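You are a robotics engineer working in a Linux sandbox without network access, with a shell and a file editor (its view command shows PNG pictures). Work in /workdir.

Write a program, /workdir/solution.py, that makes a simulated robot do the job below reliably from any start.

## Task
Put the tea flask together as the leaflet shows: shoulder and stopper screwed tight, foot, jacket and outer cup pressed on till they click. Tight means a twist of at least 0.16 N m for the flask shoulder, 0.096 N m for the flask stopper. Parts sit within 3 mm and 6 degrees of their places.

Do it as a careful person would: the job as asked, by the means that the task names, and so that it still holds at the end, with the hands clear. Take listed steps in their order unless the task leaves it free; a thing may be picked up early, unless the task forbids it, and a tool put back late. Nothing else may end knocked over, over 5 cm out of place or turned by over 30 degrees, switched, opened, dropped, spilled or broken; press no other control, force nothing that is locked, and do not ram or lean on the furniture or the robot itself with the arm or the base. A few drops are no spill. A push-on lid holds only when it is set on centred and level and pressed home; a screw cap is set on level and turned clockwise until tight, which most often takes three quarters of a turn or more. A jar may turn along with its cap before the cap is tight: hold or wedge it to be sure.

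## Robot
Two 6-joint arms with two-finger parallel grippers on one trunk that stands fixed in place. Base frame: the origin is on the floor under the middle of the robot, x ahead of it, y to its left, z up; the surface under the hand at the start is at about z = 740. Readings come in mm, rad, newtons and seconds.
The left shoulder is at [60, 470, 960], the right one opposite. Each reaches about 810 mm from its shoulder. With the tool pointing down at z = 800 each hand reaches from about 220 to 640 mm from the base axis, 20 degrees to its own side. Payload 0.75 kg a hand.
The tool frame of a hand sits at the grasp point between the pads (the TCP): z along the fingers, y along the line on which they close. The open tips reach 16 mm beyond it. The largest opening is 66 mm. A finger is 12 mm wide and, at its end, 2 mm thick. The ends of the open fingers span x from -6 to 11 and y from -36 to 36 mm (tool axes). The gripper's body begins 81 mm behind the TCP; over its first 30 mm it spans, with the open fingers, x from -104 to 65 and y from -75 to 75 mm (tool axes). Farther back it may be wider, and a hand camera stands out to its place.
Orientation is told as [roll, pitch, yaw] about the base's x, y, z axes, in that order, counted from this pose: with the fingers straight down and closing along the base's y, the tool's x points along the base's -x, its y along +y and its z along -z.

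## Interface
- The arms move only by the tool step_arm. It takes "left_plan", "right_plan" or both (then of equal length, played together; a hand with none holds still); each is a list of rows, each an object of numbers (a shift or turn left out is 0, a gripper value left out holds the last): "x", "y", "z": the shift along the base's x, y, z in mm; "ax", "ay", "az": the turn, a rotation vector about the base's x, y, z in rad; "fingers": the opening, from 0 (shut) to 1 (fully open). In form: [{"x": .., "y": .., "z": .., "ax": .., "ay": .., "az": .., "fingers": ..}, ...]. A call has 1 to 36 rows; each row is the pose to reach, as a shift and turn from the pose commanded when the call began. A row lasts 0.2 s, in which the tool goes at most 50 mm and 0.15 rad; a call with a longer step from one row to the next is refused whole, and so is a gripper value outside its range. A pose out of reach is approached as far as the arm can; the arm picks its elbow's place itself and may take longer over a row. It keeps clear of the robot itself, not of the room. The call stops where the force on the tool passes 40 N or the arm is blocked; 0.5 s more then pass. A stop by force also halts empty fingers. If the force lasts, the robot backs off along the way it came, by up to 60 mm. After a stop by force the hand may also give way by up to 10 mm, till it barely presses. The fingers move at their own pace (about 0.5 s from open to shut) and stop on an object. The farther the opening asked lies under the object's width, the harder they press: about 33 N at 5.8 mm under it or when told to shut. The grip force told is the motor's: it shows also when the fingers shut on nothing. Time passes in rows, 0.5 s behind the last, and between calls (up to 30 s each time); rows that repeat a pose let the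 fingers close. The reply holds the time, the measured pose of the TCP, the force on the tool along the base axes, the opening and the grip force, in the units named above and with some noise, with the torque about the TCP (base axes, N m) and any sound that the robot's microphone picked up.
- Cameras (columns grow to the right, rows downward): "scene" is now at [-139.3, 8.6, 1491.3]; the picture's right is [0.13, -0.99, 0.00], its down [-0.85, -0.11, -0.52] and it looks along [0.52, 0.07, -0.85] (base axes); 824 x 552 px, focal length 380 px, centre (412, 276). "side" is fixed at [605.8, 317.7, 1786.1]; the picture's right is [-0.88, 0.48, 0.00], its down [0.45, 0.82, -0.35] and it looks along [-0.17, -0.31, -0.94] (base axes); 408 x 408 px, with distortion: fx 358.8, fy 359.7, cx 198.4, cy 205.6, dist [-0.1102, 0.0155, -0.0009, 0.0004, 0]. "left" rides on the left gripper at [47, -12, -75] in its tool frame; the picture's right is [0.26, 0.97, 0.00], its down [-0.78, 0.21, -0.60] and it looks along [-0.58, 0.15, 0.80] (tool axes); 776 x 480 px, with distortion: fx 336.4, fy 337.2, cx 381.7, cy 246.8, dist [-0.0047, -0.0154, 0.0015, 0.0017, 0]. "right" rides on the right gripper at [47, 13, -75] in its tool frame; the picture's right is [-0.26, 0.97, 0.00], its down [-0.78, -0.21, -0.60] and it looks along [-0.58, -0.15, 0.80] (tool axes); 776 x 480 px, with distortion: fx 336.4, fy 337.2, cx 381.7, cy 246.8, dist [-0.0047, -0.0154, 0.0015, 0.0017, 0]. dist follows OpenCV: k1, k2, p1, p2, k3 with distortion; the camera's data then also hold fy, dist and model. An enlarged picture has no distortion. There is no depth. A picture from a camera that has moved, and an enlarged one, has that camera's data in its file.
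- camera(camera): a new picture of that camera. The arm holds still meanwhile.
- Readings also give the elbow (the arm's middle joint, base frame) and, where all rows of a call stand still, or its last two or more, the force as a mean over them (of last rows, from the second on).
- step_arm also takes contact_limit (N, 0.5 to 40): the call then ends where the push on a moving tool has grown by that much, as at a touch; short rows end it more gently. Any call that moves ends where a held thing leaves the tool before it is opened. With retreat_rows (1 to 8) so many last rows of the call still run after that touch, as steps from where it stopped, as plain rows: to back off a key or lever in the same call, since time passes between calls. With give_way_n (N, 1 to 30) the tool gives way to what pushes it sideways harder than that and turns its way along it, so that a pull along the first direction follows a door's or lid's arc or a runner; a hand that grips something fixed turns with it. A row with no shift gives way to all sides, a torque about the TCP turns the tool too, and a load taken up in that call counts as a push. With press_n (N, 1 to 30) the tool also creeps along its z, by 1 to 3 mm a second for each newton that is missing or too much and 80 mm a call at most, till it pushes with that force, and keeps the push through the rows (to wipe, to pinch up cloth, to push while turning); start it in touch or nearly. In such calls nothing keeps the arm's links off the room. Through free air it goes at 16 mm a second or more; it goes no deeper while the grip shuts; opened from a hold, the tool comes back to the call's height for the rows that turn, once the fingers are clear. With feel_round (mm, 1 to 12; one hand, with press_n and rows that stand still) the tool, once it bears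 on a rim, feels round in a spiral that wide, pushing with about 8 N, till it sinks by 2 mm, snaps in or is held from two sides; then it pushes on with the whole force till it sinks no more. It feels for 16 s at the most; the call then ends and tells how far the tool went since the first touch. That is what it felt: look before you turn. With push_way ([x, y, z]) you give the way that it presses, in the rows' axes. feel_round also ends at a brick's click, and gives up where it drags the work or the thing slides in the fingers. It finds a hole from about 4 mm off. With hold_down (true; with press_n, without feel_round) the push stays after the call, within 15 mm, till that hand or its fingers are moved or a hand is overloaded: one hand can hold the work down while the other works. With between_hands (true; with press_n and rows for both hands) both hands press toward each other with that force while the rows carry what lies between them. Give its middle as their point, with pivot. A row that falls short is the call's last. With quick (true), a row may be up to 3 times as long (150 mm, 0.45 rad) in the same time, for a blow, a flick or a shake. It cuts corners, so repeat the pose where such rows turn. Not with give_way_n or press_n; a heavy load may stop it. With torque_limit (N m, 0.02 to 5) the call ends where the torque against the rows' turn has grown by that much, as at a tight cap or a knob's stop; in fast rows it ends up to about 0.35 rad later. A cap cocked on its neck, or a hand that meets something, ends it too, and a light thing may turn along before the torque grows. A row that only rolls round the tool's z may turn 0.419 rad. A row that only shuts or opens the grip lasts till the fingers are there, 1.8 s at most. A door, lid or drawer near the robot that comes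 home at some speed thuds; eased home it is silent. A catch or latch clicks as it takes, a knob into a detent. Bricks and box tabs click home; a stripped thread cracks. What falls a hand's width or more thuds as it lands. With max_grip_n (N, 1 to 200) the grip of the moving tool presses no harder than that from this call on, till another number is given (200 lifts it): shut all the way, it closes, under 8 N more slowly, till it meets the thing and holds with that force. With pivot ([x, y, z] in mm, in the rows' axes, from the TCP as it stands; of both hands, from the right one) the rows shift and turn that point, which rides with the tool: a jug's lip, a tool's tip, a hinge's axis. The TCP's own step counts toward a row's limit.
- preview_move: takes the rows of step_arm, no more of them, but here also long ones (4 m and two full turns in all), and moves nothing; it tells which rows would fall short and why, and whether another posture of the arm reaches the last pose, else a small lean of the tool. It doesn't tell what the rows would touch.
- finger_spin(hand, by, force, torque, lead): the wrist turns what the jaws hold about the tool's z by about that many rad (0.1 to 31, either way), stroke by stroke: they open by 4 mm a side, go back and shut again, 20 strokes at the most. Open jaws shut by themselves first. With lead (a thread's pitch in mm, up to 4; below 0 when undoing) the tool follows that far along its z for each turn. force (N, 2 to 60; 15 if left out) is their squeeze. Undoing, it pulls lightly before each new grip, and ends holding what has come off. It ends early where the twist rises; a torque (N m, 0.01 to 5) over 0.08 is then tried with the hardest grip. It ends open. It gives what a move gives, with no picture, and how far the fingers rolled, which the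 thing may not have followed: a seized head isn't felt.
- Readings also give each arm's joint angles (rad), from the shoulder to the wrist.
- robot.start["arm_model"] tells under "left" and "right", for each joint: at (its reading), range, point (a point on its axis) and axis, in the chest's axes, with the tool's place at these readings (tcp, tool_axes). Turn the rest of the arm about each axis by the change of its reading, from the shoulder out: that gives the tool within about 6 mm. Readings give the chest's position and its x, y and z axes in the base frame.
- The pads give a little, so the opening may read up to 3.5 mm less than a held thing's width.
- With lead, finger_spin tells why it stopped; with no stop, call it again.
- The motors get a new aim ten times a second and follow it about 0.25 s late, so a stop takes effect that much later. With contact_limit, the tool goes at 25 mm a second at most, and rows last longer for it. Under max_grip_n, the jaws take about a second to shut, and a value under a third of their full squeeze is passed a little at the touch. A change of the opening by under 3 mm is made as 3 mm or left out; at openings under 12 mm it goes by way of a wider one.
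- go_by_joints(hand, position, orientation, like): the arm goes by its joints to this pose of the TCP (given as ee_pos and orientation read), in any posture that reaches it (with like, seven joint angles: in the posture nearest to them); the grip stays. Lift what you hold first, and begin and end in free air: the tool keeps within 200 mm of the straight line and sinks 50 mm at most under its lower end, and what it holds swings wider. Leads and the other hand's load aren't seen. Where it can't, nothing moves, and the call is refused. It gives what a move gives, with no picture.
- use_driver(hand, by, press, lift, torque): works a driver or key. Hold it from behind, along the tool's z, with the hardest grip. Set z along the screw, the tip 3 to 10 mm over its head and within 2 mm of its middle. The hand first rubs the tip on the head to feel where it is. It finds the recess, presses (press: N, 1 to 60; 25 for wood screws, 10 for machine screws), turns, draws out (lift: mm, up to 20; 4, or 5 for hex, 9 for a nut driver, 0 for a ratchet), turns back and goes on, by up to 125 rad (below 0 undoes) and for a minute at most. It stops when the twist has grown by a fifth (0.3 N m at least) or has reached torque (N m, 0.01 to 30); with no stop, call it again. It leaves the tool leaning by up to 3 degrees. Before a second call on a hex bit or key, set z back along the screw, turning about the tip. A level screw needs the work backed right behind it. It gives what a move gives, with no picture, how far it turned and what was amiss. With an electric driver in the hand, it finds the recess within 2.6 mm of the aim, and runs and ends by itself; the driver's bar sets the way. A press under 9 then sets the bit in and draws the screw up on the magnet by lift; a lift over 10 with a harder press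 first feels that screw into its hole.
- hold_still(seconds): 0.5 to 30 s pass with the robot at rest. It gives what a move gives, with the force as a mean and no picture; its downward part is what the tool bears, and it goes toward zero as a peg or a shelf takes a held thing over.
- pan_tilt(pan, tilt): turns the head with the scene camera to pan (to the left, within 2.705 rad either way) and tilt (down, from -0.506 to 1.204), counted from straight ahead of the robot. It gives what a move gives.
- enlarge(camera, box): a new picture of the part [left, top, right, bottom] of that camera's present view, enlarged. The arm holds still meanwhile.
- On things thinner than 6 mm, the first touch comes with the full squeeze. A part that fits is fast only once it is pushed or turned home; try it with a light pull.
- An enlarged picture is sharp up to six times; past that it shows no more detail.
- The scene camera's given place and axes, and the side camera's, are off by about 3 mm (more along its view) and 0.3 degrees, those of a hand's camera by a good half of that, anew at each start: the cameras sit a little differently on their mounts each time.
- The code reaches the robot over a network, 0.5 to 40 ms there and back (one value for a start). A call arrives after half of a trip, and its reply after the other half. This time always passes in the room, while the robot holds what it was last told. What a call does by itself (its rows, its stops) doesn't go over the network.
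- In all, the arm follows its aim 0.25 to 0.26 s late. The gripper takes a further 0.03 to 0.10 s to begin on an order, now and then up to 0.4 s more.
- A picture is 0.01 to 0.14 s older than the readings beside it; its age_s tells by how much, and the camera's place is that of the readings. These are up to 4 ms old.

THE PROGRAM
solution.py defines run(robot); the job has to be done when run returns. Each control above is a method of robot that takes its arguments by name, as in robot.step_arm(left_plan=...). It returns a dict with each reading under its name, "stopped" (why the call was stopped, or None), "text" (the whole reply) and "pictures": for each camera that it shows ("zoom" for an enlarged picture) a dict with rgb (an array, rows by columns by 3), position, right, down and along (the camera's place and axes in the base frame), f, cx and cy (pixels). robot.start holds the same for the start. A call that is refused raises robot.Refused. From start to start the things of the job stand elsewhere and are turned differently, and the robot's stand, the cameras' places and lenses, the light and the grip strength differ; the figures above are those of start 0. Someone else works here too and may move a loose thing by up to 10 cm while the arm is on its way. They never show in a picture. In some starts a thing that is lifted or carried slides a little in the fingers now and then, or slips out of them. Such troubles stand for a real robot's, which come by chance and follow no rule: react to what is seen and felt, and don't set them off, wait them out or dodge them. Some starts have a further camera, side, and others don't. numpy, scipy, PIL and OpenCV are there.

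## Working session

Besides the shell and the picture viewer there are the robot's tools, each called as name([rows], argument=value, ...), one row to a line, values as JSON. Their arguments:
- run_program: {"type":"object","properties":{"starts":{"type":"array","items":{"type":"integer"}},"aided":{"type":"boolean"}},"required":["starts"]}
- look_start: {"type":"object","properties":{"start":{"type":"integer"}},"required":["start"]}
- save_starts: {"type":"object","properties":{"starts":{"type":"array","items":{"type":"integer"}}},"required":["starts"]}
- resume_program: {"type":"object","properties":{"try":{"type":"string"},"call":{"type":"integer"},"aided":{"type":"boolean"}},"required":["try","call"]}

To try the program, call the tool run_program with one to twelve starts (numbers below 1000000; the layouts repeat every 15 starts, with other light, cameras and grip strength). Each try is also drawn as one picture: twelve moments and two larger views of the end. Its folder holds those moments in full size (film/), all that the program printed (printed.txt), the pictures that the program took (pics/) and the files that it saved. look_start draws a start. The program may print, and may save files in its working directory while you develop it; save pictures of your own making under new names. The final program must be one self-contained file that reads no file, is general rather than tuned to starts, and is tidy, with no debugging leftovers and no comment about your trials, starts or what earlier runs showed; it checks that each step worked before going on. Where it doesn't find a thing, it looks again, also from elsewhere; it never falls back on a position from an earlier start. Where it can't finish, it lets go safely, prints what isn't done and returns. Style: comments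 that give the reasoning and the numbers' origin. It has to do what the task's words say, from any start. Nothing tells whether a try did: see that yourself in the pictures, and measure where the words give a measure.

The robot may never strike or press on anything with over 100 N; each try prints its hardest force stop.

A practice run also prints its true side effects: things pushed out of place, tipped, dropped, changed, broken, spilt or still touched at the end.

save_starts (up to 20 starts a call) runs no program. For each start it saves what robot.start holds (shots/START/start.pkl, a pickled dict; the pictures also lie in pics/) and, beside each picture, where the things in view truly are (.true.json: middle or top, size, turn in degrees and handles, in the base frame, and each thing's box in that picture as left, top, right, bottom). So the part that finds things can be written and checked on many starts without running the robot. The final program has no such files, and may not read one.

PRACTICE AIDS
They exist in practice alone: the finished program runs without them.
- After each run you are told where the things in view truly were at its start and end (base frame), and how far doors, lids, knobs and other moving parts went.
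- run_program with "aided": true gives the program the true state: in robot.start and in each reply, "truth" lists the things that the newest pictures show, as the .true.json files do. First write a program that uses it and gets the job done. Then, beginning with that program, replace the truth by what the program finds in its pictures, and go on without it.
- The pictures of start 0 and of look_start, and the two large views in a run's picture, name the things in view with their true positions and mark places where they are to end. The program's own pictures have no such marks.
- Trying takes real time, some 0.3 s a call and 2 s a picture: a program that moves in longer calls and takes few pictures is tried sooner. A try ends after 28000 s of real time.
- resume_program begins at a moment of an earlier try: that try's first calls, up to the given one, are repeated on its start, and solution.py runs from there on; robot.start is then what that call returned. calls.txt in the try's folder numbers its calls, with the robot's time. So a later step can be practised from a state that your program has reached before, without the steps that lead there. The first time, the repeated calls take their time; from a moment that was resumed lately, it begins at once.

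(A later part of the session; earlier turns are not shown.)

```bash
cd /workdir/dev && cat src/90_job.py src/70_handle.py
```

```text
# --------------------------------------------------------------------- job


class Job(Fitter):
    """Builds the flask part by part. Each attempt begins with what the cameras show, so after
    any trouble it is enough to free the hands, look again and go on from there."""

    def found(self, part):
        if part.T is None:
            self.seek(part)
        return part

    def set_boot(self, boot):
        """Chooses where to build, clears that place and brings the boot there."""
        bench = self.bench
        for _ in range(12):
            self.glance()
            self.found(boot)
            bench.choose_site()
            part = next(bench.in_the_way(), None)
            if part:
                self.bring(part, bench.spots(part, 600), lambda: bench.can_take(part, [self.left], later=True))
            elif boot.axis[2] > 0.7 and norm(boot.T[:3, 3] - bench.site) < 1:
                return
            else:
                self.bring(boot, [(0, bench.site[:2])], lambda: boot.axis[2] > 0.7)
        raise Trouble('no place to build has been cleared')

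    def fetch(self, part):
        """Gets the part into the left hand in a way that it can be put in."""
        bench = self.bench
        for _ in range(7):
            self.glance()
            grip = bench.plan_mount(self.found(part))
            hold = functools.partial(bench.plan_hold, away=[part], alone=True)
            if part.twist and not hold():
                self.make_room(part, bench.lanes()[2:], hold)
            elif grip:
                return self.take(self.left, part, grip)
            else:
                reach = 560 if part.twist or part.click or part.long else 630
                self.bring(part, bench.spots(part, reach), lambda: bench.plan_mount(part))
        raise Trouble(f'the {part.name} cannot be brought within reach')

    def left_on_flask(self, part):
        """Whether an earlier attempt has left the part on the flask; if so it is measured there."""
        bench = self.bench
        if part.goal is None or not (part.T is None or bench.on_flask(part) or part.distances(bench.site + 10 * Z) < 30):
            return False
        if part.T is None or not bench.on_flask(part) or part.excess < -3:
            part.T = pose(bench.site + (part.seat + 3) * Z, part.goal[:3, :3])
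        try:
            self.inspect(part, part.seat + 10, 8 + abs(part.excess))
        except Trouble:
            part.T = None
        return part.T is not None

    def reseat(self, part):
        """Goes back to a part that is on the flask but not home."""
        arm = self.left
        if part.prod and (part.entered or not part.pinch):
            return self.push_down(part)
        self.grasp(arm, part, self.bench.plan_regrip(part))
        if not part.entered:
            arm.slide(shifted(arm.T, 6 * Z))
            self.inspect(part, part.gates[-1], 8)
            self.enter(part)
        elif part.long:
            self.straighten(part)
        self.drive_home(part)

    def mount(self, part):
        if not self.left_on_flask(part):
            self.fetch(part)
            self.left.heard = ''
            self.offer(part)
            self.drive_home(part)
        for attempt in itertools.count():
            if self.seated(part):
                break
            if attempt == 2:
                raise Trouble(f'the {part.name} does not sit as it should')
            self.reseat(part)
        # Every part but the liner comes to rest level, and the jacket sets that upright too.
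        if part.name != 'liner':
            part.T = turned(part.T, turn_onto(part.axis, Z), part.centre)
        part.T = shifted(part.T, -part.excess * Z)
        if part.name == 'jacket':
            self.bench['liner'].T = shifted(part.T, (self.bench['liner'].seat - part.seat) * Z)

    def free_hand(self, arm):
        """What has entered the flask stays there; anything else goes back where it was taken."""
        part = arm.held
        if part and not (self.bench.on_flask(part) and part.entered):
            arm.slide(shifted(arm.T, (part.gates[0] + 10 - part.seat - part.excess if self.bench.on_flask(part) else 15) * Z))
            arm.settle(arm.q)
            self.set_down(arm, part.source)
        elif not self.resting(arm):
            self.let_go(arm, 40)
        # A stop of one arm also changes what the other is commanded to.
        arm.settle(arm.q)

    def recover(self):
        """A jacket that has been taken off again may have left the liner askew: that step is gone over."""
        bench = self.bench
        for arm in self.arms:
            self.free_hand(arm)
        jacket = bench['jacket']
        if bench.built[-1:] == [bench['liner']] and jacket.goal is not None and (jacket.T is None or not bench.on_flask(jacket)):
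            bench.built.pop()
            jacket.goal = None

    def clear_away(self):
        """Leaves the hands empty and at rest, as far as that can be done safely."""
        for arm in self.arms:
            for action in (self.free_hand, self.rest):
                try:
                    action(arm)
                except (Trouble, self.robot.Refused) as trouble:
                    print(trouble)

    def build(self):
        """Gives the parts that are not in place."""
        bench, troubles, troubled = self.bench, collections.Counter(), False
        while len(bench.built) < len(bench.parts) and max(troubles.values(), default=0) < 8:
            try:
                if troubled:
                    self.recover()
                if troubled or not bench.built:
                    self.survey()
                part, troubled = bench.parts[len(bench.built)], False
                checkpoint(self, part.name)  #dbg
                (self.mount if bench.built else self.set_boot)(part)
                bench.built.append(part)
                if part.name == STOP_AFTER: break  #dbg
            except (Trouble, self.robot.Refused) as trouble:
                part, troubled = bench.parts[len(bench.built)], True
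                troubles[part] += 1
                print(f'{part.name}: {trouble}')
                log('TROUBLE', part.name, trouble)  #dbg
        self.clear_away()
        return bench.parts[len(bench.built):]


def run(robot):
    robot = Spy(robot)  #dbg
    left_out = Job(robot).build()
    print('Not put in: ' + ', '.join(part.name for part in left_out) if left_out else 'The flask is together.')
# ---------------------------------------------------------------- handling

# Resting there, the arms leave the scene camera a free view of the table.
REST = {'left': pose((340, 640, 1020), DOWN), 'right': pose((320, -540, 1020), DOWN)}
TABLE_MIDDLE = np.array([500.0, 150.0, TABLE])


class Handler:
    """Finds parts, takes them and sets them down."""

    def __init__(self, robot):
        self.robot = robot
        self.left, self.right = self.arms = Arm(robot, 'left'), Arm(robot, 'right')
        self.bench = Bench(self.left, self.right)
        self.watching = None
        if restore(self): return  #dbg
        for arm in self.arms:
            arm.settle(arm.posture(REST[arm.name]))
            arm.fingers(OPEN)
        self.eyes = Eyes(robot, self.arms)
        for arm in self.arms:
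            self.eyes.calibrate(arm)

    # ---- moving about

    def travel(self, arm, T):
        goal = arm.posture(T)
        if goal is None:
            raise Trouble(f'the {arm.name} arm cannot reach there')
        if arm is self.right:
            self.watching = None
        route = self.bench.route(arm, goal)
        arm.expect(goal)
        arm.swing(route)

    def resting(self, arm):
        return norm(arm.T[:3, 3] - REST[arm.name][:3, 3]) < 40

    def rest(self, arm):
        if not self.resting(arm):
            self.travel(arm, REST[arm.name])

    # ---- finding

    def neighbours(self, point, but=()):
        return [thing.body() for thing in self.bench.things()
                if thing not in but and norm((thing.centre - point)[:2]) < 170]

    def flask(self, middle, but=None, slide=3):
        """What is built so far as one body, which leans as its last part does and may have slid."""
        parts = [part for part in self.bench.built if part is not but]
        T = pose(self.bench.site, turn_onto(Z, parts[-1].axis))
        shapes = [shape.moved(carried(inv(T) @ part.T, shape.at) - shape.at) for part in parts for shape in part.shapes]
        return Body(shapes, T, (slide, slide, 0), 0, carried(inv(T), middle))

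    def find_flask(self, view):
        """The flask in the picture, with or without the next part on it, whichever fits better."""
        bench = self.bench
        following = bench.parts[len(bench.built)]
        more = [shape.moved(following.seat * Z) for shape in following.shapes[:1]]
        for reach, enough in ((20, 0.6), (120, 0.6), (4, 0.35)):
            flasks = [self.flask(bench.site / 2 + bench.built[-1].centre / 2, slide=reach) for _ in range(2)]
            flasks[1].shapes = flasks[1].shapes + more
            supports = [search([view], [flask], [], [(flask, flask, on_table(reach))]) for flask in flasks]
            log('flask', flasks[0].offset()[:2], flasks[1].offset()[:2], np.array(supports))  #dbg
            if max(supports) > enough:
                flask = flasks[np.argmax(supports)]
                bench.slide_flask(flask.offset()[:3])
                return flask
        raise Trouble('the flask is not to be seen standing')

    def survey(self):
        """Finds everything anew, large parts first, with the arms out of the way."""
        bench = self.bench
        for arm in self.arms:
            self.rest(arm)
        ground, found = Ground(self.eyes.overview()), []
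        keep_overview(ground.view)  #dbg
        if bench.built:
            found.append(self.find_flask(ground.view))
            ground.explain(found[0])
        for part in sorted(bench.parts[len(bench.built):], key=lambda part: -part.radius * part.height):
            was = part.T  #dbg
            T = ground.find(part, found, part.fallen)
            if T is None and not part.fallen:
                T = ground.find(part, found, True)
            # What was on the flask, or where the flask now hides it, is taken to be there still.
            if T is not None or not (ground.hides(part) or (part.T is not None and bench.on_flask(part))):
                part.T = T
            if T is not None:
                part.fallen = not part.long and part.axis[2] < 0.7
                found.append(part.body())
                ground.explain(found[-1])
            if was is None or part.T is None or norm(was - part.T) > 4: log('found', part.name, None if part.T is None else (part.centre, part.axis), true(part))  #dbg
        lumps, walls = ground.obstacles()
        bench.lumps = lumps + [lump for lump in bench.lumps if ground.hides(lump)]
        bench.walls = bench.walls or walls
        show('survey', [ground.view], found + [lump.body() for lump in bench.lumps])  #dbg

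    def glance(self):
        """Someone may have moved any part: if one that is in view is missing, all are looked for."""
        view, bodies = self.eyes.from_head(TABLE_MIDDLE, 850), [thing.body() for thing in self.bench.things()]
        for part in self.bench.loose():
            body, others = part.body((1.5, 1.5, 0)), [body for body in bodies if body.shapes is not part.shapes]
            fit([view], [body], others, (2, 1.4, 1))
            support, count = view.support(body, others)
            if count and support < 0.5: log('glance', part.name, support, count)  #dbg
            if count > 14 and support < 0.3:
                return self.survey()

    def locate(self, part):
        """Looks for a part where it has been set down, which is blind work and may be 25 mm off."""
        view = self.eyes.from_head(part.centre, 280)
        body, others = part.body((15, 15, 0), (0, 0, 0.1)), self.neighbours(part.centre, [part])
        support = search([view], [body], others, [(body, body, on_table(35))])
        show(f'locate {part.name}', [view], [body], others)  #dbg
        log('locate', part.name, body.offset()[:2], support, true(part))  #dbg
        if support > 0.75:
            part.T = body.T
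        else:
            self.survey()

    def seek(self, part):
        """Looks with the hands' cameras where the scene camera does not see: behind the flask,
        along the robot's deck and in the far corners."""
        bench = self.bench
        for target in [bench.site[:2] + (170, 30)] * bool(bench.built) + [(260, 200), (260, -150), (620, 450), (620, -220)]:
            arm, target = self.left if target[1] > 50 else self.right, np.r_[target, TABLE]
            outward = bearing(target - arm.shoulder)
            options = [(abs(aside), pose(target + 320 * Z - 210 * level(outward + aside), tool_axes(outward + aside)))
                       for aside in (0, 0.5, -0.5, 1, -1)]
            T = cheapest(options, lambda T: bench.rate(arm, [T], OPEN))[0]
            if T is not None:
                self.travel(arm, T)
                ground, others = Ground(self.eyes.from_hand(arm, target, 2000)), [thing.body() for thing in bench.things()]
                for body in others:
                    ground.explain(body)
                part.T = ground.find(part, others, True)
                show(f'seek {part.name}', [ground.view], [] if part.T is None else [part.body()])  #dbg
                self.rest(arm)
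                if part.T is not None:
                    return
        raise Trouble(f'the {part.name} is nowhere to be seen')

    # ---- taking and setting down

    def sight(self, arm, part, reach):
        """Finds the part in the hand's own picture, which shows where the hand truly is."""
        size = 1.4 * max(2 * part.radius, part.height) + 30 + 2 * reach
        view = self.eyes.from_hand(arm, part.centre, size, reach / 3, reach / 8 * DEG)
        bodies, others = [part.body()], self.neighbours(part.centre, [part, *self.bench.built])
        if self.bench.built:
            (bodies if self.bench.on_flask(part) else others).append(self.flask(part.centre, but=part, slide=0))
        # A search goes sideways; where it fails, the camera may be nearer or farther than thought.
        outcomes = []
        for nearer in (0, 0.5, -0.5):
            view.T = shifted(view.first, nearer * reach * view.first[:3, 2])
            outcomes.append((search([view], bodies, others, [(bodies[-1], view, sideways(view, reach))]), view.T))
            if outcomes[-1][0] > 0.75:
                break
        support, view.T = max(outcomes, key=lambda outcome: outcome[0])
        show(f'sight {part.name}', [view], bodies, others)  #dbg
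        log('sight', arm.name, part.name, view.offset()[:3], view.offset()[3:] / DEG, 'support', support)  #dbg
        if support < 0.56:
            raise Trouble(f'the {part.name} is not where it was')
        self.eyes.learn(arm, view)

    def steer(self, arm, part, grip, back, tolerance):
        """Moves and looks till the fingers are that far back from the grip, within the tolerance."""
        for attempt in range(6):
            goal = backed(part.T @ grip.tool, back)
            miss = carried(inv(goal), carried(arm.T, TIP)) - TIP
            tilt = angle_between(arm.T[:3, 2], goal[:3, 2])
            log('  miss', back, miss, tilt / DEG)  #dbg
            if np.abs(miss * [1, 1, 0.8]).max() < tolerance * (1 + attempt / 5) and tilt < tolerance * DEG:
                return
            arm.home_in(goal, TIP, tolerance)
            self.sight(arm, part, 8)
        raise Trouble(f'the hand does not get round the {part.name}')

    def close_in(self, arm, part, grip):
        """Brings the open fingers round the part in three stages, looking at each."""
        self.travel(arm, backed(part.T @ grip.tool, grip.depth + 35))
        arm.fingers(opening_for(grip.width))
        self.sight(arm, part, 28)
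        for back, tolerance in ((grip.depth + 35, 7.0), (grip.depth + 6, 1.8), (0, 1.1)):
            self.steer(arm, part, grip, back, tolerance)
        arm.remember()

    def grasp(self, arm, part, grip):
        self.close_in(arm, part, grip)
        arm.fingers(0, part.squeeze)
        log('gripped', part.name, arm.opening, grip.width)  #dbg
        # The pads give, so the opening reads up to 3.5 mm too little.
        if not max(grip.width - 6, 0.3) < arm.opening < grip.width + 1.5:
            raise Trouble(f'the fingers missed the {part.name}')
        arm.held, arm.grip, part.taken = part, inv(arm.T) @ part.T, grip

    def take(self, arm, part, grip):
        self.rest(self.right if arm is self.left else self.left)
        self.grasp(arm, part, grip)
        part.source = part.T
        arm.slide(shifted(arm.T, 40 * Z))
        self.check_grip(arm)

    def check_grip(self, arm):
        """Measures how the part lies in the fingers. The soft boot goes oval there and fits poorly."""
        part = arm.held
        view = self.eyes.from_hand(arm, part.centre, 1.4 * max(2 * part.radius, part.height) + 40)
        for reach in (5, 15):
            body = part.body(0.4 * reach, 0.6 * reach * DEG)
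            support = search([view], [body], [], [(body, body, sideways(view, reach))])
            show(f'held {part.name}', [view], [body])  #dbg
            log('held', part.name, body.offset()[:3], body.offset()[3:] / DEG, support, arm.opening, true(part))  #dbg
            if support > 0.3 and part.name == 'boot':
                return
            if support > 0.6:
                part.T, arm.grip = body.T, inv(arm.T) @ body.T
                return
        raise Trouble(f'the {part.name} has slid in the fingers')

    def lower(self, arm, depths):
        """Goes down to these depths in turn; tells whether it came to bear on something. On the
        way down through free air, friction reads as 2 to 3 N; a touch adds 1.5 N for each mm."""
        start, free = arm.tool(arm.aim), [3.5]
        for depth in depths:
            arm.slide(shifted(start, -depth * Z), touching=True, free_yaw=True)
            log('  lower', depth, arm.T[:3, 3] - start[:3, 3] + depth * Z, arm.force)  #dbg
            if arm.force[2] > np.median(free) + 3.2 or arm.T[2, 3] - start[2, 3] + depth > 5:
                arm.bear(shifted(start, (arm.T[2, 3] - start[2, 3]) * Z), 0)
                return True
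            free.append(arm.force[2])
        return False

    def let_go(self, arm, depth):
        """Opens the fingers and draws them back clear of the part."""
        arm.held = None
        arm.fingers(opening_for(arm.opening))
        arm.slide(backed(arm.T, depth + 25))

    def set_down(self, arm, goal):
        part = arm.held
        self.travel(arm, shifted(goal, 40 * Z) @ inv(arm.grip))
        arm.slide(shifted(goal, 14 * Z) @ inv(arm.grip))
        if not self.lower(arm, np.arange(2, 42, 2.5)):
            raise Trouble(f'the {part.name} did not meet the table')
        part.T = pose(np.r_[part.T[:2, 3], goal[2, 3]], goal[:3, :3])
        self.let_go(arm, part.taken.depth)
        arm.slide(shifted(arm.T, 50 * Z), pace=20)

    def ferry(self, part, plan):
        arm, grip, goal = plan
        log('ferry', part.name, arm.name, 'lean', angle_between(-Z, (part.T @ grip.tool)[:3, 2]) / DEG, part.centre, '->', goal[:3, 3])  #dbg
        self.take(arm, part, grip)
        self.set_down(arm, goal)
        self.locate(part)

    def make_room(self, part, needed, possible):
        for other, spots in self.bench.hindrances(part, needed, possible):
            plan = self.bench.plan_ferry(other, spots, lambda: True, self.arms)
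            if plan:
                return self.ferry(other, plan)
        raise Trouble(f'the hands have no room to work on the {part.name}')

    def bring(self, part, spots, wanted):
        """One step toward having the part on one of the spots, lying as is wanted: straight there,
        or within the left hand's reach, or else something that is in the way goes."""
        def reachable():
            return bench.can_take(part, [self.left])

        def planned():
            return bench.plan_ferry(part, spots, wanted, self.arms) or (
                not reachable() and bench.plan_ferry(part, bench.spots(part, 720), reachable, [self.right]))
        bench = self.bench
        plan = planned()
        if plan:
            self.ferry(part, plan)
        else:
            self.make_room(part, np.array([part.centre, *bench.lanes()[slice(2) if reachable() else slice(2, 4)]]), planned)
```

```bash
cd /workdir/dev && cat src/50_plan.py src/25_parts.py
```

```text
# ---------------------------------------------------------------- planning

# A way to take a part: the tool's pose in the part's frame and the width between the pads.
Grip = collections.namedtuple('Grip', 'cost tool width depth')
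# The robot's own deck, in front of which the table begins.
DECK_FRONT, DECK_TOP = 155.0, 860.0
# The hand's body reaches 75 mm to each side: so much must be free round the flask, and more.
BEST_SITE, SITE_ROOM = np.array([385.0, 140.0, TABLE]), 90.0
# Room in mm round the hand: for work guided by a camera, and for blind moves.
NEAR, FAR = 11.0, 28.0


@functools.lru_cache
def hand_points(opening):
    """Points on the fingers, and on the rest of the hand."""
    skins = [slab.skin() for slab in hand_slabs(opening)]
    return np.concatenate(skins[:2]), np.concatenate(skins[2:])


def pillar(place, radius, height):
    thing = Part('pillar', [(0, 0), (radius, 0), (radius, height), (0, height)])
    thing.T = pose([place[0], place[1], TABLE])
    return thing


def cheapest(options, rate):
    """The option with the least cost plus rating, and that sum. Options are (cost, option); the
    rating, which is slow to work out, is never negative, and infinite where it is of no use."""
    best, least = None, np.inf
    for cost, option in sorted(options, key=lambda pair: pair[0]):
        if cost >= least:
            break
        cost += rate(option)
        if cost < least:
            best, least = option, cost
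    return best, least


def supposing(part, T, check):
    """What the check would give if the part lay at T, or were gone."""
    was, part.T = part.T, T
    outcome, part.T = check(), was
    return outcome


def grips(part, arm, to_mount):
    """The ways to take a part as it lies. Leaning the hand adds reach, at a cost."""
    found = []

    def add(cost, R, point, behind, width, depth):
        # What is to be screwed has to lie on the wrist's axis, a little off the pads' middle.
        T = pose(point - R @ (TIP * [not (to_mount and part.twist), 1, 1] - behind * Z), R)
        found.append(Grip(cost, inv(part.T) @ T, width, depth))

    if abs(part.axis[2]) < 0.7:
        # On its side: across its axis, pitched along it or rolled round it.
        rolls, offsets = (0, 15, -15, 26, -26, 34, -34, 41, -41), (0, -35, 14, 42) if part.long and not to_mount else (0,)
        for flip, pitch, roll, offset in itertools.product((0, np.pi), range(-45, 46, 15), rolls, offsets):
            point = carried(part.T, part.pinch or part.height / 2 * Z) + offset * part.axis
            R = turn(roll * DEG * part.axis) @ tool_axes(bearing(part.axis) + flip, pitch * DEG)
            behind = part.behind if abs(roll) < 20 else 6
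            if not to_mount or (part.long and abs(roll) < 20 and -0.55 < R[:, 2] @ part.axis < 0.05):
                add(0.25 * abs(roll) + 0.1 * abs(pitch) + 0.3 * abs(offset), R, point, behind, part.width, behind + 0.6 * part.radius)
        return found
    if part.axis[2] < 0:
        return found
    leans = (0,) if to_mount and (part.twist or part.click) else (0, 10, 20) if to_mount else (0, 12, 22, 30, 37, 43, 48, 53)
    outward = bearing(part.centre - arm.shoulder)
    # Inside a ring, a fingertip is in the way of what the ring goes over: it dips in only a little.
    eye, depth = part.shapes[-1].at.any(), 2.5 if to_mount else 5.0
    for lean, turn_by in itertools.product(leans, range(-165, 166, 15)):
        heading, cost = outward + turn_by * DEG, 0.3 * lean + 0.01 * abs(turn_by)
        R = tool_axes(heading, lean * DEG)
        if lean and abs(turn_by) > 45:
            continue
        if part.pinch and not (eye and abs(R[:, 1] @ part.T[:3, 0]) > 0.25):
            # At the very end of the reach, the tips take only the top.
            height, behind = (part.pinch[2], part.behind) if lean < 45 else (max(part.pinch[2], part.height - 5.5), 3.5)
            add(cost, R, carried(part.T, (*part.pinch[:2], height)), behind, part.width, part.height - height + behind)
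        for side in (1, -1) if part.wall and not (to_mount and part.pinch) else ():
            point = part.T[:3, 3] + side * (part.radius - part.wall / 2) * R[:, 1] + (part.height - depth + 2) * Z
            if not eye or norm(point - carried(part.T, part.pinch)) > 38:
                add(cost + 3, R, point, 2, part.wall, depth)
    return found


def opening_for(width):
    return min(OPEN, width + 18)


class Bench:
    """What stands where on the table, and the room that leaves the arms.

    parts   the flask's parts        built  those that are in place, the boot first
    lumps   other, low things        walls  the ground taken by tall things, as a tree of points
    """

    def __init__(self, left, right):
        self.left, self.right = left, right
        self.parts, self.built, self.lumps, self.walls, self.chosen = flask_parts(), [], [], None, None

    def __getitem__(self, name):
        return next(part for part in self.parts if part.name == name)

    @property
    def site(self):
        return self.parts[0].T[:3, 3] if self.built else self.chosen

    def things(self):
        return [thing for thing in self.parts + self.lumps if thing.T is not None]

    def loose(self):
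        return [part for part in self.parts[len(self.built):] if part.T is not None]

    def on_flask(self, part):
        return part is not self.parts[0] and bool(self.built) and norm((part.centre - self.site)[:2]) < 25

    def slide_flask(self, by):
        for part in self.built:
            part.T = shifted(part.T, by)

    def cloud(self, arm, postures, opening, load):
        """Points on the fingers with their load, on the rest of the hand, and along the forearm."""
        elbow, wrist, R = arm.links(postures)
        front, back = hand_points(round(opening))
        if load is not None:
            front = np.r_[front, load]
        tcp = (wrist + WRIST * R[..., 2])[:, None]
        forearm = wrist[:, None] + np.linspace(0, 1, 10)[:, None] * (elbow - wrist)[:, None]
        return tcp + front @ R.transpose(0, 2, 1), tcp + back @ R.transpose(0, 2, 1), forearm

    @staticmethod
    def load(part, grip):
        return None if part is None else carried(grip, part.skin())

    def room(self, arm, postures, opening, load=None, touching=(), away=(), also=(), alone=False):
        """The least distance of the arm from anything, for each posture. The fingers, which the
        camera guides, get by with less, and they and their load may be `touching` some things.
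        Things may be `away` by then, or `also` there; the other arm is away if this one is `alone`."""
        front, back, forearm = self.cloud(arm, postures, opening, load)
        other = self.right if arm is self.left else self.left
        clouds = self.cloud(other, [other.q], other.opening, self.load(other.held, other.grip))
        trees = [] if alone else [(cKDTree(np.r_[clouds[0][0], clouds[1][0]]), 8), (cKDTree(clouds[2][0]), 50)]
        least = np.full(len(postures), 99.0)
        for points, slack in ((front, 6), (back, 0), (forearm, -45)):
            height = points[..., 2]
            gaps = [np.maximum(points[..., 0] - DECK_FRONT, height - DECK_TOP)]
            if points is not front or not touching:
                gaps.append(height - TABLE)
            if self.walls is not None:
                gaps.append(np.maximum(self.walls.query(points[..., :2], distance_upper_bound=90)[0], height - 1030))
            gaps += [tree.query(points, distance_upper_bound=130)[0] - radius for tree, radius in trees]
            low, high = points.min((0, 1)) - 170, points.max((0, 1)) + 170
            for thing in [*self.things(), *also]:
                left_out = thing is arm.held or thing in away or (points is front and thing in touching)
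                if not left_out and (thing.centre > low).all() and (thing.centre < high).all():
                    gaps.append(thing.distances(points))
            least = np.minimum(least, np.min(gaps, (0, 2)) + slack)
        return least

    def rate(self, arm, poses, opening, **context):
        """How awkward a way through these tool poses is; infinite where it is not free."""
        postures = [arm.posture(T) for T in poses]
        if any(q is None for q in postures):
            return np.inf
        postures = np.array(postures)
        if np.ptp(postures[:, 3]) > 1.0:
            return np.inf
        room = self.room(arm, postures, opening, **context).min()
        # Near its limits a joint leaves no play for corrections.
        play = np.minimum(postures - LOWEST, HIGHEST - postures).min()
        return np.inf if room < NEAR else (0.5 * max(FAR - room, 0) + 40 * max(0.12 - play, 0)
                                           + 2 * np.abs(postures[:, 3]).max())

    def rate_grip(self, arm, part, grip, **context):
        T, opening = part.T @ grip.tool, opening_for(grip.width)
        if carried(T, hand_points(round(opening))[0])[:, 2].min() < TABLE + 1.5:
            return np.inf
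        return self.rate(arm, [T, backed(T, 25), backed(T, grip.depth + 35), shifted(T, 40 * Z)], opening,
                         touching=[part], **context)

    def can_take(self, part, arms, later=False):
        """Now, or later, when the parts before it are in the flask."""
        before = self.parts[:self.parts.index(part)] if later else []
        flask = [pillar(self.site, 42, max(one.seat + one.height for one in before))] if before else []
        return any(self.rate_grip(arm, part, grip, away=before, also=flask, alone=True) < np.inf
                   for arm in arms for grip in grips(part, arm, False))

    def choose_site(self):
        """A place at which both hands can work at the flask's full height, and to which the fewest
        parts have to be moved. The boot lands up to 20 mm off, so a new place needs that margin."""
        def cost(site, margin):
            far = [norm((site - arm.shoulder)[:2]) for arm in (self.left, self.right)]
            lumps = [lump.distances(site) for lump in self.lumps]
            if not (395 + margin < far[0] < 500 - margin and far[1] < 750 - margin and site[0] > 300 + margin) or min(lumps + [99]) < 90:
                return np.inf
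            crowd = sum(part.distances(site + 10 * Z) < SITE_ROOM + margin / 2 for part in self.loose()[1:])
            return 10 * crowd + 0.05 * norm(site - BEST_SITE) + margin / 2 - 3 * np.array_equal(site, self.chosen)
        grid = [np.array([x, y, TABLE]) for x in range(300, 520, 10) for y in range(0, 300, 10)]
        self.chosen = min([(np.r_[self.parts[0].T[:2, 3], TABLE], 0)] + [(site, 22) for site in grid], key=lambda one: cost(*one))[0]

    def in_the_way(self):
        """Parts that are too near the site, or that no hand could take with the flask standing."""
        for part in self.loose()[1:]:
            if part.distances(self.site + 10 * Z) < SITE_ROOM or (
                    self.can_take(part, (self.left, self.right)) and not self.can_take(part, (self.left, self.right), later=True)):
                yield part

    def mounting(self, part, grip, **context):
        """The part's pose in the flask, turned so that the left hand, which holds it at `grip`,
        has room all the way down, and its fingers do not hide it from the cameras."""
        heights = np.linspace(part.seat, part.gates[0] + 15, 6)
        outward = bearing(self.site - self.left.shoulder)
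        options = []
        for yaw in np.arange(24) * 15 * DEG:
            T = pose(self.site, turn(yaw * Z))
            R = T[:3, :3] @ grip[:3, :3].T
            heading = bearing(R[:, 2] if part.long else -R[:, 0])
            wanted = outward if part.long else VIEW_HEADING
            # The loop's eye is to point away from the right hand, which will hold the flask under it.
            eye = carried(T, part.shapes[-1].at) - self.site
            options.append((5 * angle_between(level(heading), level(wanted))
                            + 0.15 * max(eye @ unit(self.right.shoulder - self.site), 0), T))

        def rate(T):
            poses = [shifted(T, h * Z) @ inv(grip) for h in heights]
            return self.rate(self.left, poses + [backed(poses[0], 70 if part.long else 35)], opening_for(part.width or part.wall),
                             load=self.load(part, grip), touching=self.built, **context)
        return cheapest(options, rate)

    def plan_mount(self, part):
        """A grip by which the left hand can take the part and put it in, or None."""
        def rate(grip):
            cost = self.rate_grip(self.left, part, grip, alone=True)
            # From straight above, a round part ends up in the fingers the same whatever the heading.
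            kind = tuple(inv(grip.tool)[:3, 2:].round(1).ravel())
            if cost < np.inf and kind not in known:
                known[kind] = self.mounting(part, inv(grip.tool), away=[part], alone=True)[1]
            return cost + known.get(kind, 0)
        known = {}
        return cheapest([(grip.cost, grip) for grip in grips(part, self.left, True)], rate)[0]

    def plan_regrip(self, part):
        """A grip on a part that is in the flask: by its neck, or else the last grip on it, from
        the side on which there is room."""
        if part.neck:
            point, behind, width = part.neck
            R = turn_onto(Z, part.axis) @ tool_axes(VIEW_HEADING)
            T = pose(carried(part.T, point) - R @ (TIP - behind * Z), R)
            return Grip(0, inv(part.T) @ T, width, part.height - point[2] + behind)
        T = self.mounting(part, inv(part.taken.tool), away=[part], alone=True)[0]
        if T is None:
            raise Trouble(f'the left hand has no room to take the {part.name} again')
        if len(part.shapes) == 1:
            part.T = pose(part.T[:3, 3], turn_onto(Z, part.axis) @ T[:3, :3])
        return part.taken

    def plan_hold(self, **context):
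        """A grip for the right hand on the standing jacket, from the side and under the loop."""
        arm, jacket, options = self.right, self['jacket'], []
        for aside, lean, height in itertools.product(range(-40, 51, 10), (74, 82), (92, 84, 76, 68)):
            R = tool_axes(bearing(jacket.centre - arm.shoulder) + aside * DEG, lean * DEG)
            T = pose(carried(jacket.T, height * Z) - R @ (TIP - 10 * Z), R)
            options.append((0.1 * (abs(aside) + 92 - height), Grip(0, inv(jacket.T) @ T, jacket.width, 30)))
        return cheapest(options, lambda grip: self.rate(arm, [backed(jacket.T @ grip.tool, back) for back in (0, 30, 65)],
                                                        OPEN, touching=self.built, **context))[0]

    def gap(self, points, but=()):
        """How far the points are from the nearest thing."""
        gaps = [thing.distances(points) for thing in self.things() if thing not in but]
        return np.min(gaps + [self.walls.query(points[..., :2])[0]] if self.walls is not None else gaps, 0)

    def places(self, part, arm, spots):
        """Free poses for the part, with costs: as it lies now but turned about the vertical, or
        stood up again if it has fallen over."""
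        ways = [shifted(part.T, -part.centre * [1, 1, 0])]
        if not part.long and abs(part.axis[2]) < 0.7:
            ways.append(pose(TABLE * Z, turn_onto(part.axis, Z) @ part.T[:3, :3]))
        facing, skin = bearing(part.centre - arm.shoulder), part.skin()[::2]
        options = [(cost + 0.02 * abs(more) + 30 * (way is not ways[-1]),
                    pose([*spot, 0], turn((bearing(spot - arm.shoulder[:2]) - facing + more * DEG) * Z)) @ way)
                   for cost, spot in spots for more in (0, 45, -45, 90, -90, 135, -135, 180) for way in ways]
        gaps = self.gap(np.array([carried(T, skin) for _, T in options]), [part]).min(1)
        return [(cost + 0.3 * max(55 - gap, 0), T) for (cost, T), gap in zip(options, gaps) if gap > 22]

    def spots(self, part, reach):
        """Points of the table, with costs, that are well off the site and within reach of the left hand."""
        grid = np.array(list(itertools.product(range(250, 620, 22), range(-200, 620, 22))), float)
        far, apart = norm(grid - self.left.shoulder[:2], axis=1), norm(grid - self.site[:2], axis=1)
        apart -= part.height / 2 if part.long else part.radius
        cost = 0.01 * norm(grid - part.centre[:2], axis=1) + 0.04 * (far - 480).clip(0) + 0.15 * (150 - apart).clip(0)
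        cost += 0.06 * (90 - norm(grid[:, None] - self.lanes()[:, :2], axis=2).min(1)).clip(0)
        return [(cost[i], grid[i]) for i in np.flatnonzero((apart > SITE_ROOM + 20) & (far > 290) & (far < reach))]

    def lanes(self):
        """Points of the table over which the arms lie low when they hold the flask from the side."""
        return np.array([self.site + far * level(bearing(arm.shoulder - self.site))
                         for arm in (self.left, self.right) for far in (120, 200)])

    def hindrances(self, part, needed, possible):
        """The parts next to these points, each with spots that are well clear of them: first
        those without which the work would be possible, then the nearest."""
        others = [other for other in self.loose() if other is not part and other.distances(needed).min() < 115]
        for other in sorted(others, key=lambda other: (not supposing(other, None, possible), other.distances(needed).min())):
            yield other, [(cost, spot) for cost, spot in self.spots(other, 630) if norm(needed[:, :2] - spot, axis=1).min() > 160]

    def plan_ferry(self, part, spots, check, arms):
        """An arm, a grip and a pose on one of the spots with which the check is passed, or None."""
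        def rate(T):
            tool = T @ grip.tool
            cost = np.inf if len(refused) > 15 else self.rate(
                arm, [tool, shifted(tool, 40 * Z), backed(tool, grip.depth + 25)], opening_for(grip.width),
                touching=[part], away=[part], alone=True)
            if cost < np.inf and not supposing(part, T, check):
                refused.append(T)
                return np.inf
            return cost

        options = sorted(((grip.cost + self.rate_grip(arm, part, grip, alone=True), arm, grip)
                          for arm in arms for grip in grips(part, arm, False)), key=lambda option: option[0])
        if not spots:
            return None
        tried, places, best = collections.Counter(), {}, (np.inf, None)
        for cost, arm, grip in options:
            # Grips that lean alike reach alike: two of a kind are enough to try.
            kind, refused = (arm.name, round((part.T @ grip.tool)[2, 2], 2)), []
            tried[kind] += 1
            if cost < best[0] - 6 and tried[kind] <= 2:
                if arm not in places:
                    places[arm] = self.places(part, arm, spots)
                goal, more = cheapest(places[arm], rate)
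                if cost + more < best[0]:
                    best = cost + more, (arm, grip, goal)
        return best[1]

    def route(self, arm, goal):
        """Postures that lead to the goal: straight there, or by way of ends lifted and drawn in."""
        context = dict(opening=arm.opening, load=self.load(arm.held, arm.grip))
        ends = np.array([arm.aim, goal])
        end_room, end_places = self.room(arm, ends, **context), [arm.tool(q)[:3, 3] for q in ends]

        @functools.lru_cache
        def spare(a, b):
            way = np.linspace(a, b, int(np.abs(np.subtract(a, b)).max() / 0.05) + 2)
            _, wrist, R = arm.links(way)
            # Close to its ends a move may have as little room as they have.
            allowed = [room - 3 + 0.15 * norm(wrist + WRIST * R[..., 2] - place, axis=1)
                       for room, place in zip(end_room, end_places)]
            return (self.room(arm, way, **context) - np.minimum(np.min(allowed, 0), FAR)).min()

        def lifted(q):
            T, inward = arm.tool(q), -level(q[0])
            ways = [(h + abs(k), arm.posture(shifted(T, h * Z + k * inward))) for h, k in
                    ((60, 0), (120, 20), (40, 80), (180, 70), (120, 140), (250, 130), (320, 200), (160, -80))]
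            ways = [(cost, [tuple(via)]) for cost, via in ways if via is not None]
            # From behind the flask, the hand has to rise before it can be drawn in.
            return [(0, [])] + ways + [(cost + 40, first + via) for _, first in ways[1:2] for cost, via in ways[3:]]

        start, goal = tuple(arm.aim), tuple(goal)
        options = [(a + b, [start, *first, *last[::-1], goal]) for a, first in lifted(arm.aim) for b, last in lifted(ends[1])]

        def rate(stops):
            lack = -min(spare(a, b) for a, b in zip(stops, stops[1:]))
            return np.inf if lack > 10 else 100 * max(lack, 0)
        stops = cheapest(options, rate)[0]
        if stops is None:
            raise Trouble(f'the {arm.name} arm has no free way')
        return [np.array(stop) for stop in stops[1:]]


# The scene camera looks along +x and the right hand's along about 60 degrees: with this heading
# of the left hand both see between its fingers and past its own camera.
VIEW_HEADING = 40 * DEG

# ------------------------------------------------------------------- parts


class Part:
    """A part of the flask. Its frame has the origin in the middle of its base and z up its axis.

    section  its outline, measured from enlarged pictures
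    seat     the height of its base over the table in the finished flask
    gates    heights of its base at which it is lined up, the last 3 mm over the narrowest entry
    host     the part on which it is centred
    pinch    the point between the pads, how far that lies behind the fingertips, the width there
    squeeze  the grip force in N: low for rubber and foam, which would bulge
    push     the most force in N that it may take to go home
    twist    the torque in N m that makes it tight, if it is screwed on
    wall     the wall's thickness, if it can be carried by that
    neck     the like of pinch for a long part that stands and is taken from above
    prod     the opening at which two fingertips can push it down from above

    T is its pose, None while unknown; taken and source are the last grip on it and where it lay
    then; goal is its pose at the flask's base, once it has been carried there; fallen tells that
    it may lie any way up, and fast that it has clicked or is tight.
    """

    def __init__(self, name, section, seat=0.0, gates=(), host=None, pinch=None, squeeze=200, push=10,
                 twist=0.0, click=False, eye=None, wall=0.0, neck=None, prod=0.0):
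        self.name, self.seat, self.gates, self.host = name, seat, gates, host
        self.shapes = [Lathe(section)] + ([eye] if eye else [])
        self.radius, self.height = self.shapes[0].radius, self.shapes[0].height
        self.pinch, self.behind, self.width = pinch or (None, 0, 0)
        self.squeeze, self.push, self.twist, self.click = squeeze, push, twist, click
        self.wall, self.neck, self.prod, self.long = wall, neck, prod, self.height > 100
        self.T = self.taken = self.source = self.goal = None
        self.fallen = self.fast = False

    @property
    def centre(self):
        return carried(self.T, self.height / 2 * Z)

    @property
    def axis(self):
        return self.T[:3, 2]

    @property
    def excess(self):
        """How far it is above its seat."""
        return self.T[2, 3] - TABLE - self.seat

    @property
    def entered(self):
        return self.T[2, 3] - TABLE < self.gates[-1] - 5

    def body(self, shift=0.0, twist=0.0):
        return Body(self.shapes, self.T, shift, twist, self.height / 2 * Z)

    def skin(self):
        """Points on the cylinders that enclose it."""
        return np.array([shape.at + shape.radius * level(angle) + z * Z for shape in self.shapes
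                         for z in np.linspace(0, shape.height, int(shape.height / 25) + 2)
                         for angle in np.arange(10) * np.pi / 5])

    def distances(self, points):
        """From the points to those cylinders."""
        P, found = carried(inv(self.T), points), []
        for shape in self.shapes:
            out = np.hypot(P[..., 0] - shape.at[0], P[..., 1] - shape.at[1]) - shape.radius
            over = np.abs(P[..., 2] - shape.height / 2) - shape.height / 2
            found.append(np.where((out > 0) & (over > 0), np.hypot(out, over), np.maximum(out, over)))
        return np.min(found, 0)


class Lump(Part):
    """Something low that is no part of the flask, as the box round these points of the table."""

    def __init__(self, points, height):
        middle, size, angle = cv2.minAreaRect(points[:, :2].astype('f4'))
        self.half = np.r_[size, height] / 2
        super().__init__('lump', [(0, 0), (max(size) / 2, 0), (max(size) / 2, height), (0, height)])
        self.T = pose([*middle, TABLE], turn(angle * DEG * Z))

    def distances(self, points):
        out = np.abs(carried(inv(self.T), points) - self.half * Z) - self.half
        return norm(out.clip(0), axis=-1) + out.max(-1).clip(None, 0)


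def flask_parts():
    """In the leaflet's order. Push fits take up to 25 N, so 32 N may be used on them."""
    return [
        # The boot is wider than the hand opens: it is pinched by its wall.
        Part('boot', [(0, 0), (33.7, 0), (34.5, .8), (34.5, 12.2), (33.7, 13), (31, 13), (30, 12), (30, 4), (0, 4)],
             squeeze=10, wall=4.5),
        Part('foot', [(0, 0), (28.7, 0), (29.5, .8), (29.5, 16), (26.3, 16), (26.3, 28.5), (24.8, 30), (22, 30),
                      (20.8, 28.8), (20.8, 16), (0, 16)],
             4, (16,), 'boot', ((0, 0, 25.5), 5.5, 52.6), push=32, click=True),
        Part('cushion', [(0, 0), (19, 0), (19.8, .8), (19.8, 23.2), (19, 24), (8.5, 24), (5.3, 20.5), (5.3, 3), (0, 3)],
             20, (37,), 'foot', ((0, 0, 20), 4, 39.6), squeeze=12),
        Part('liner', [(0, 0), (4.5, 0), (4.5, 15), (17, 15), (23.3, 21), (23.3, 144.2), (21.6, 150), (16.2, 150),
                       (16.2, 170), (13.4, 170), (13.4, 25), (0, 25)],
             30, (47,), 'cushion', ((0, 0, 88), 12, 46.6), push=32, neck=((0, 0, 161), 8, 32.4)),
        Part('jacket', [(27, 0), (29.3, 0), (29.3, 118), (32.5, 119), (32.5, 121), (29.3, 122), (29.3, 146),
                        (26, 146), (26, 158), (24.5, 158), (24.5, 144), (27, 144)],
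             20, (205, 185, 140, 100, 63, 37), 'liner', ((0, 0, 92), 12, 58.6), push=32, click=True,
             neck=((0, 0, 154), 5, 52)),
        # So is the loop: it is taken by its eye.
        Part('loop', [(31.5, 0), (33.2, 0), (34, .8), (34, 15.2), (33.2, 16), (31, 16), (30, 15), (30, 1.5)],
             142, (182, 169), 'jacket', ((47.5, 0, 9), 6, 33), wall=4, prod=62,
             eye=Lathe([(11.5, 0), (15.7, 0), (16.5, .8), (16.5, 15.2), (15.7, 16), (11.5, 16)], (47.5, 0, 0))),
        # Gripped from outside, the gasket would go oval.
        Part('gasket', [(17.2, 0), (21.7, 0), (22.5, .8), (22.5, 9.2), (21.7, 10), (17.2, 10)],
             180, (203,), 'liner', squeeze=10, push=32, wall=5.3, prod=36.5),
        Part('strainer', [(0, 0), (11.5, 0), (12.8, 1.5), (12.8, 46), (16.4, 46), (16.4, 53), (15.4, 54),
                          (11.8, 54), (11.8, 2), (0, 2)],
             155, (203,), 'liner', ((0, 0, 50.5), 3.5, 32.8), squeeze=15),
        Part('shoulder', [(26.5, 0), (29.7, 0), (29.7, 30), (20.5, 30), (20.5, 53), (19.5, 54), (17.5, 54),
                          (16.5, 53), (16.5, 26), (26.5, 26)],
             166, (194, 181), 'jacket', ((0, 0, 46.5), 9, 41), twist=0.16),
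        Part('stopper', [(0, 0), (14.5, 0), (15.8, 1.3), (15.8, 10), (19.2, 10), (19.2, 26), (0, 26)],
             211, (224,), 'shoulder', ((0, 0, 21), 5.5, 38.4), twist=0.096),
        Part('inner cup', [(22, 0), (24.5, 0), (24.5, 45.5), (23, 47), (0, 47), (0, 44), (22, 44)],
             195.5, (240, 223), 'shoulder', ((0, 0, 37), 10, 49), squeeze=15),
        Part('outer cup', [(26, 0), (28.5, 0), (28.5, 50.5), (27, 52), (0, 52), (0, 49), (26, 49)],
             195, (246,), 'inner cup', ((0, 0, 40), 12, 57), push=32, click=True, prod=26)]
```

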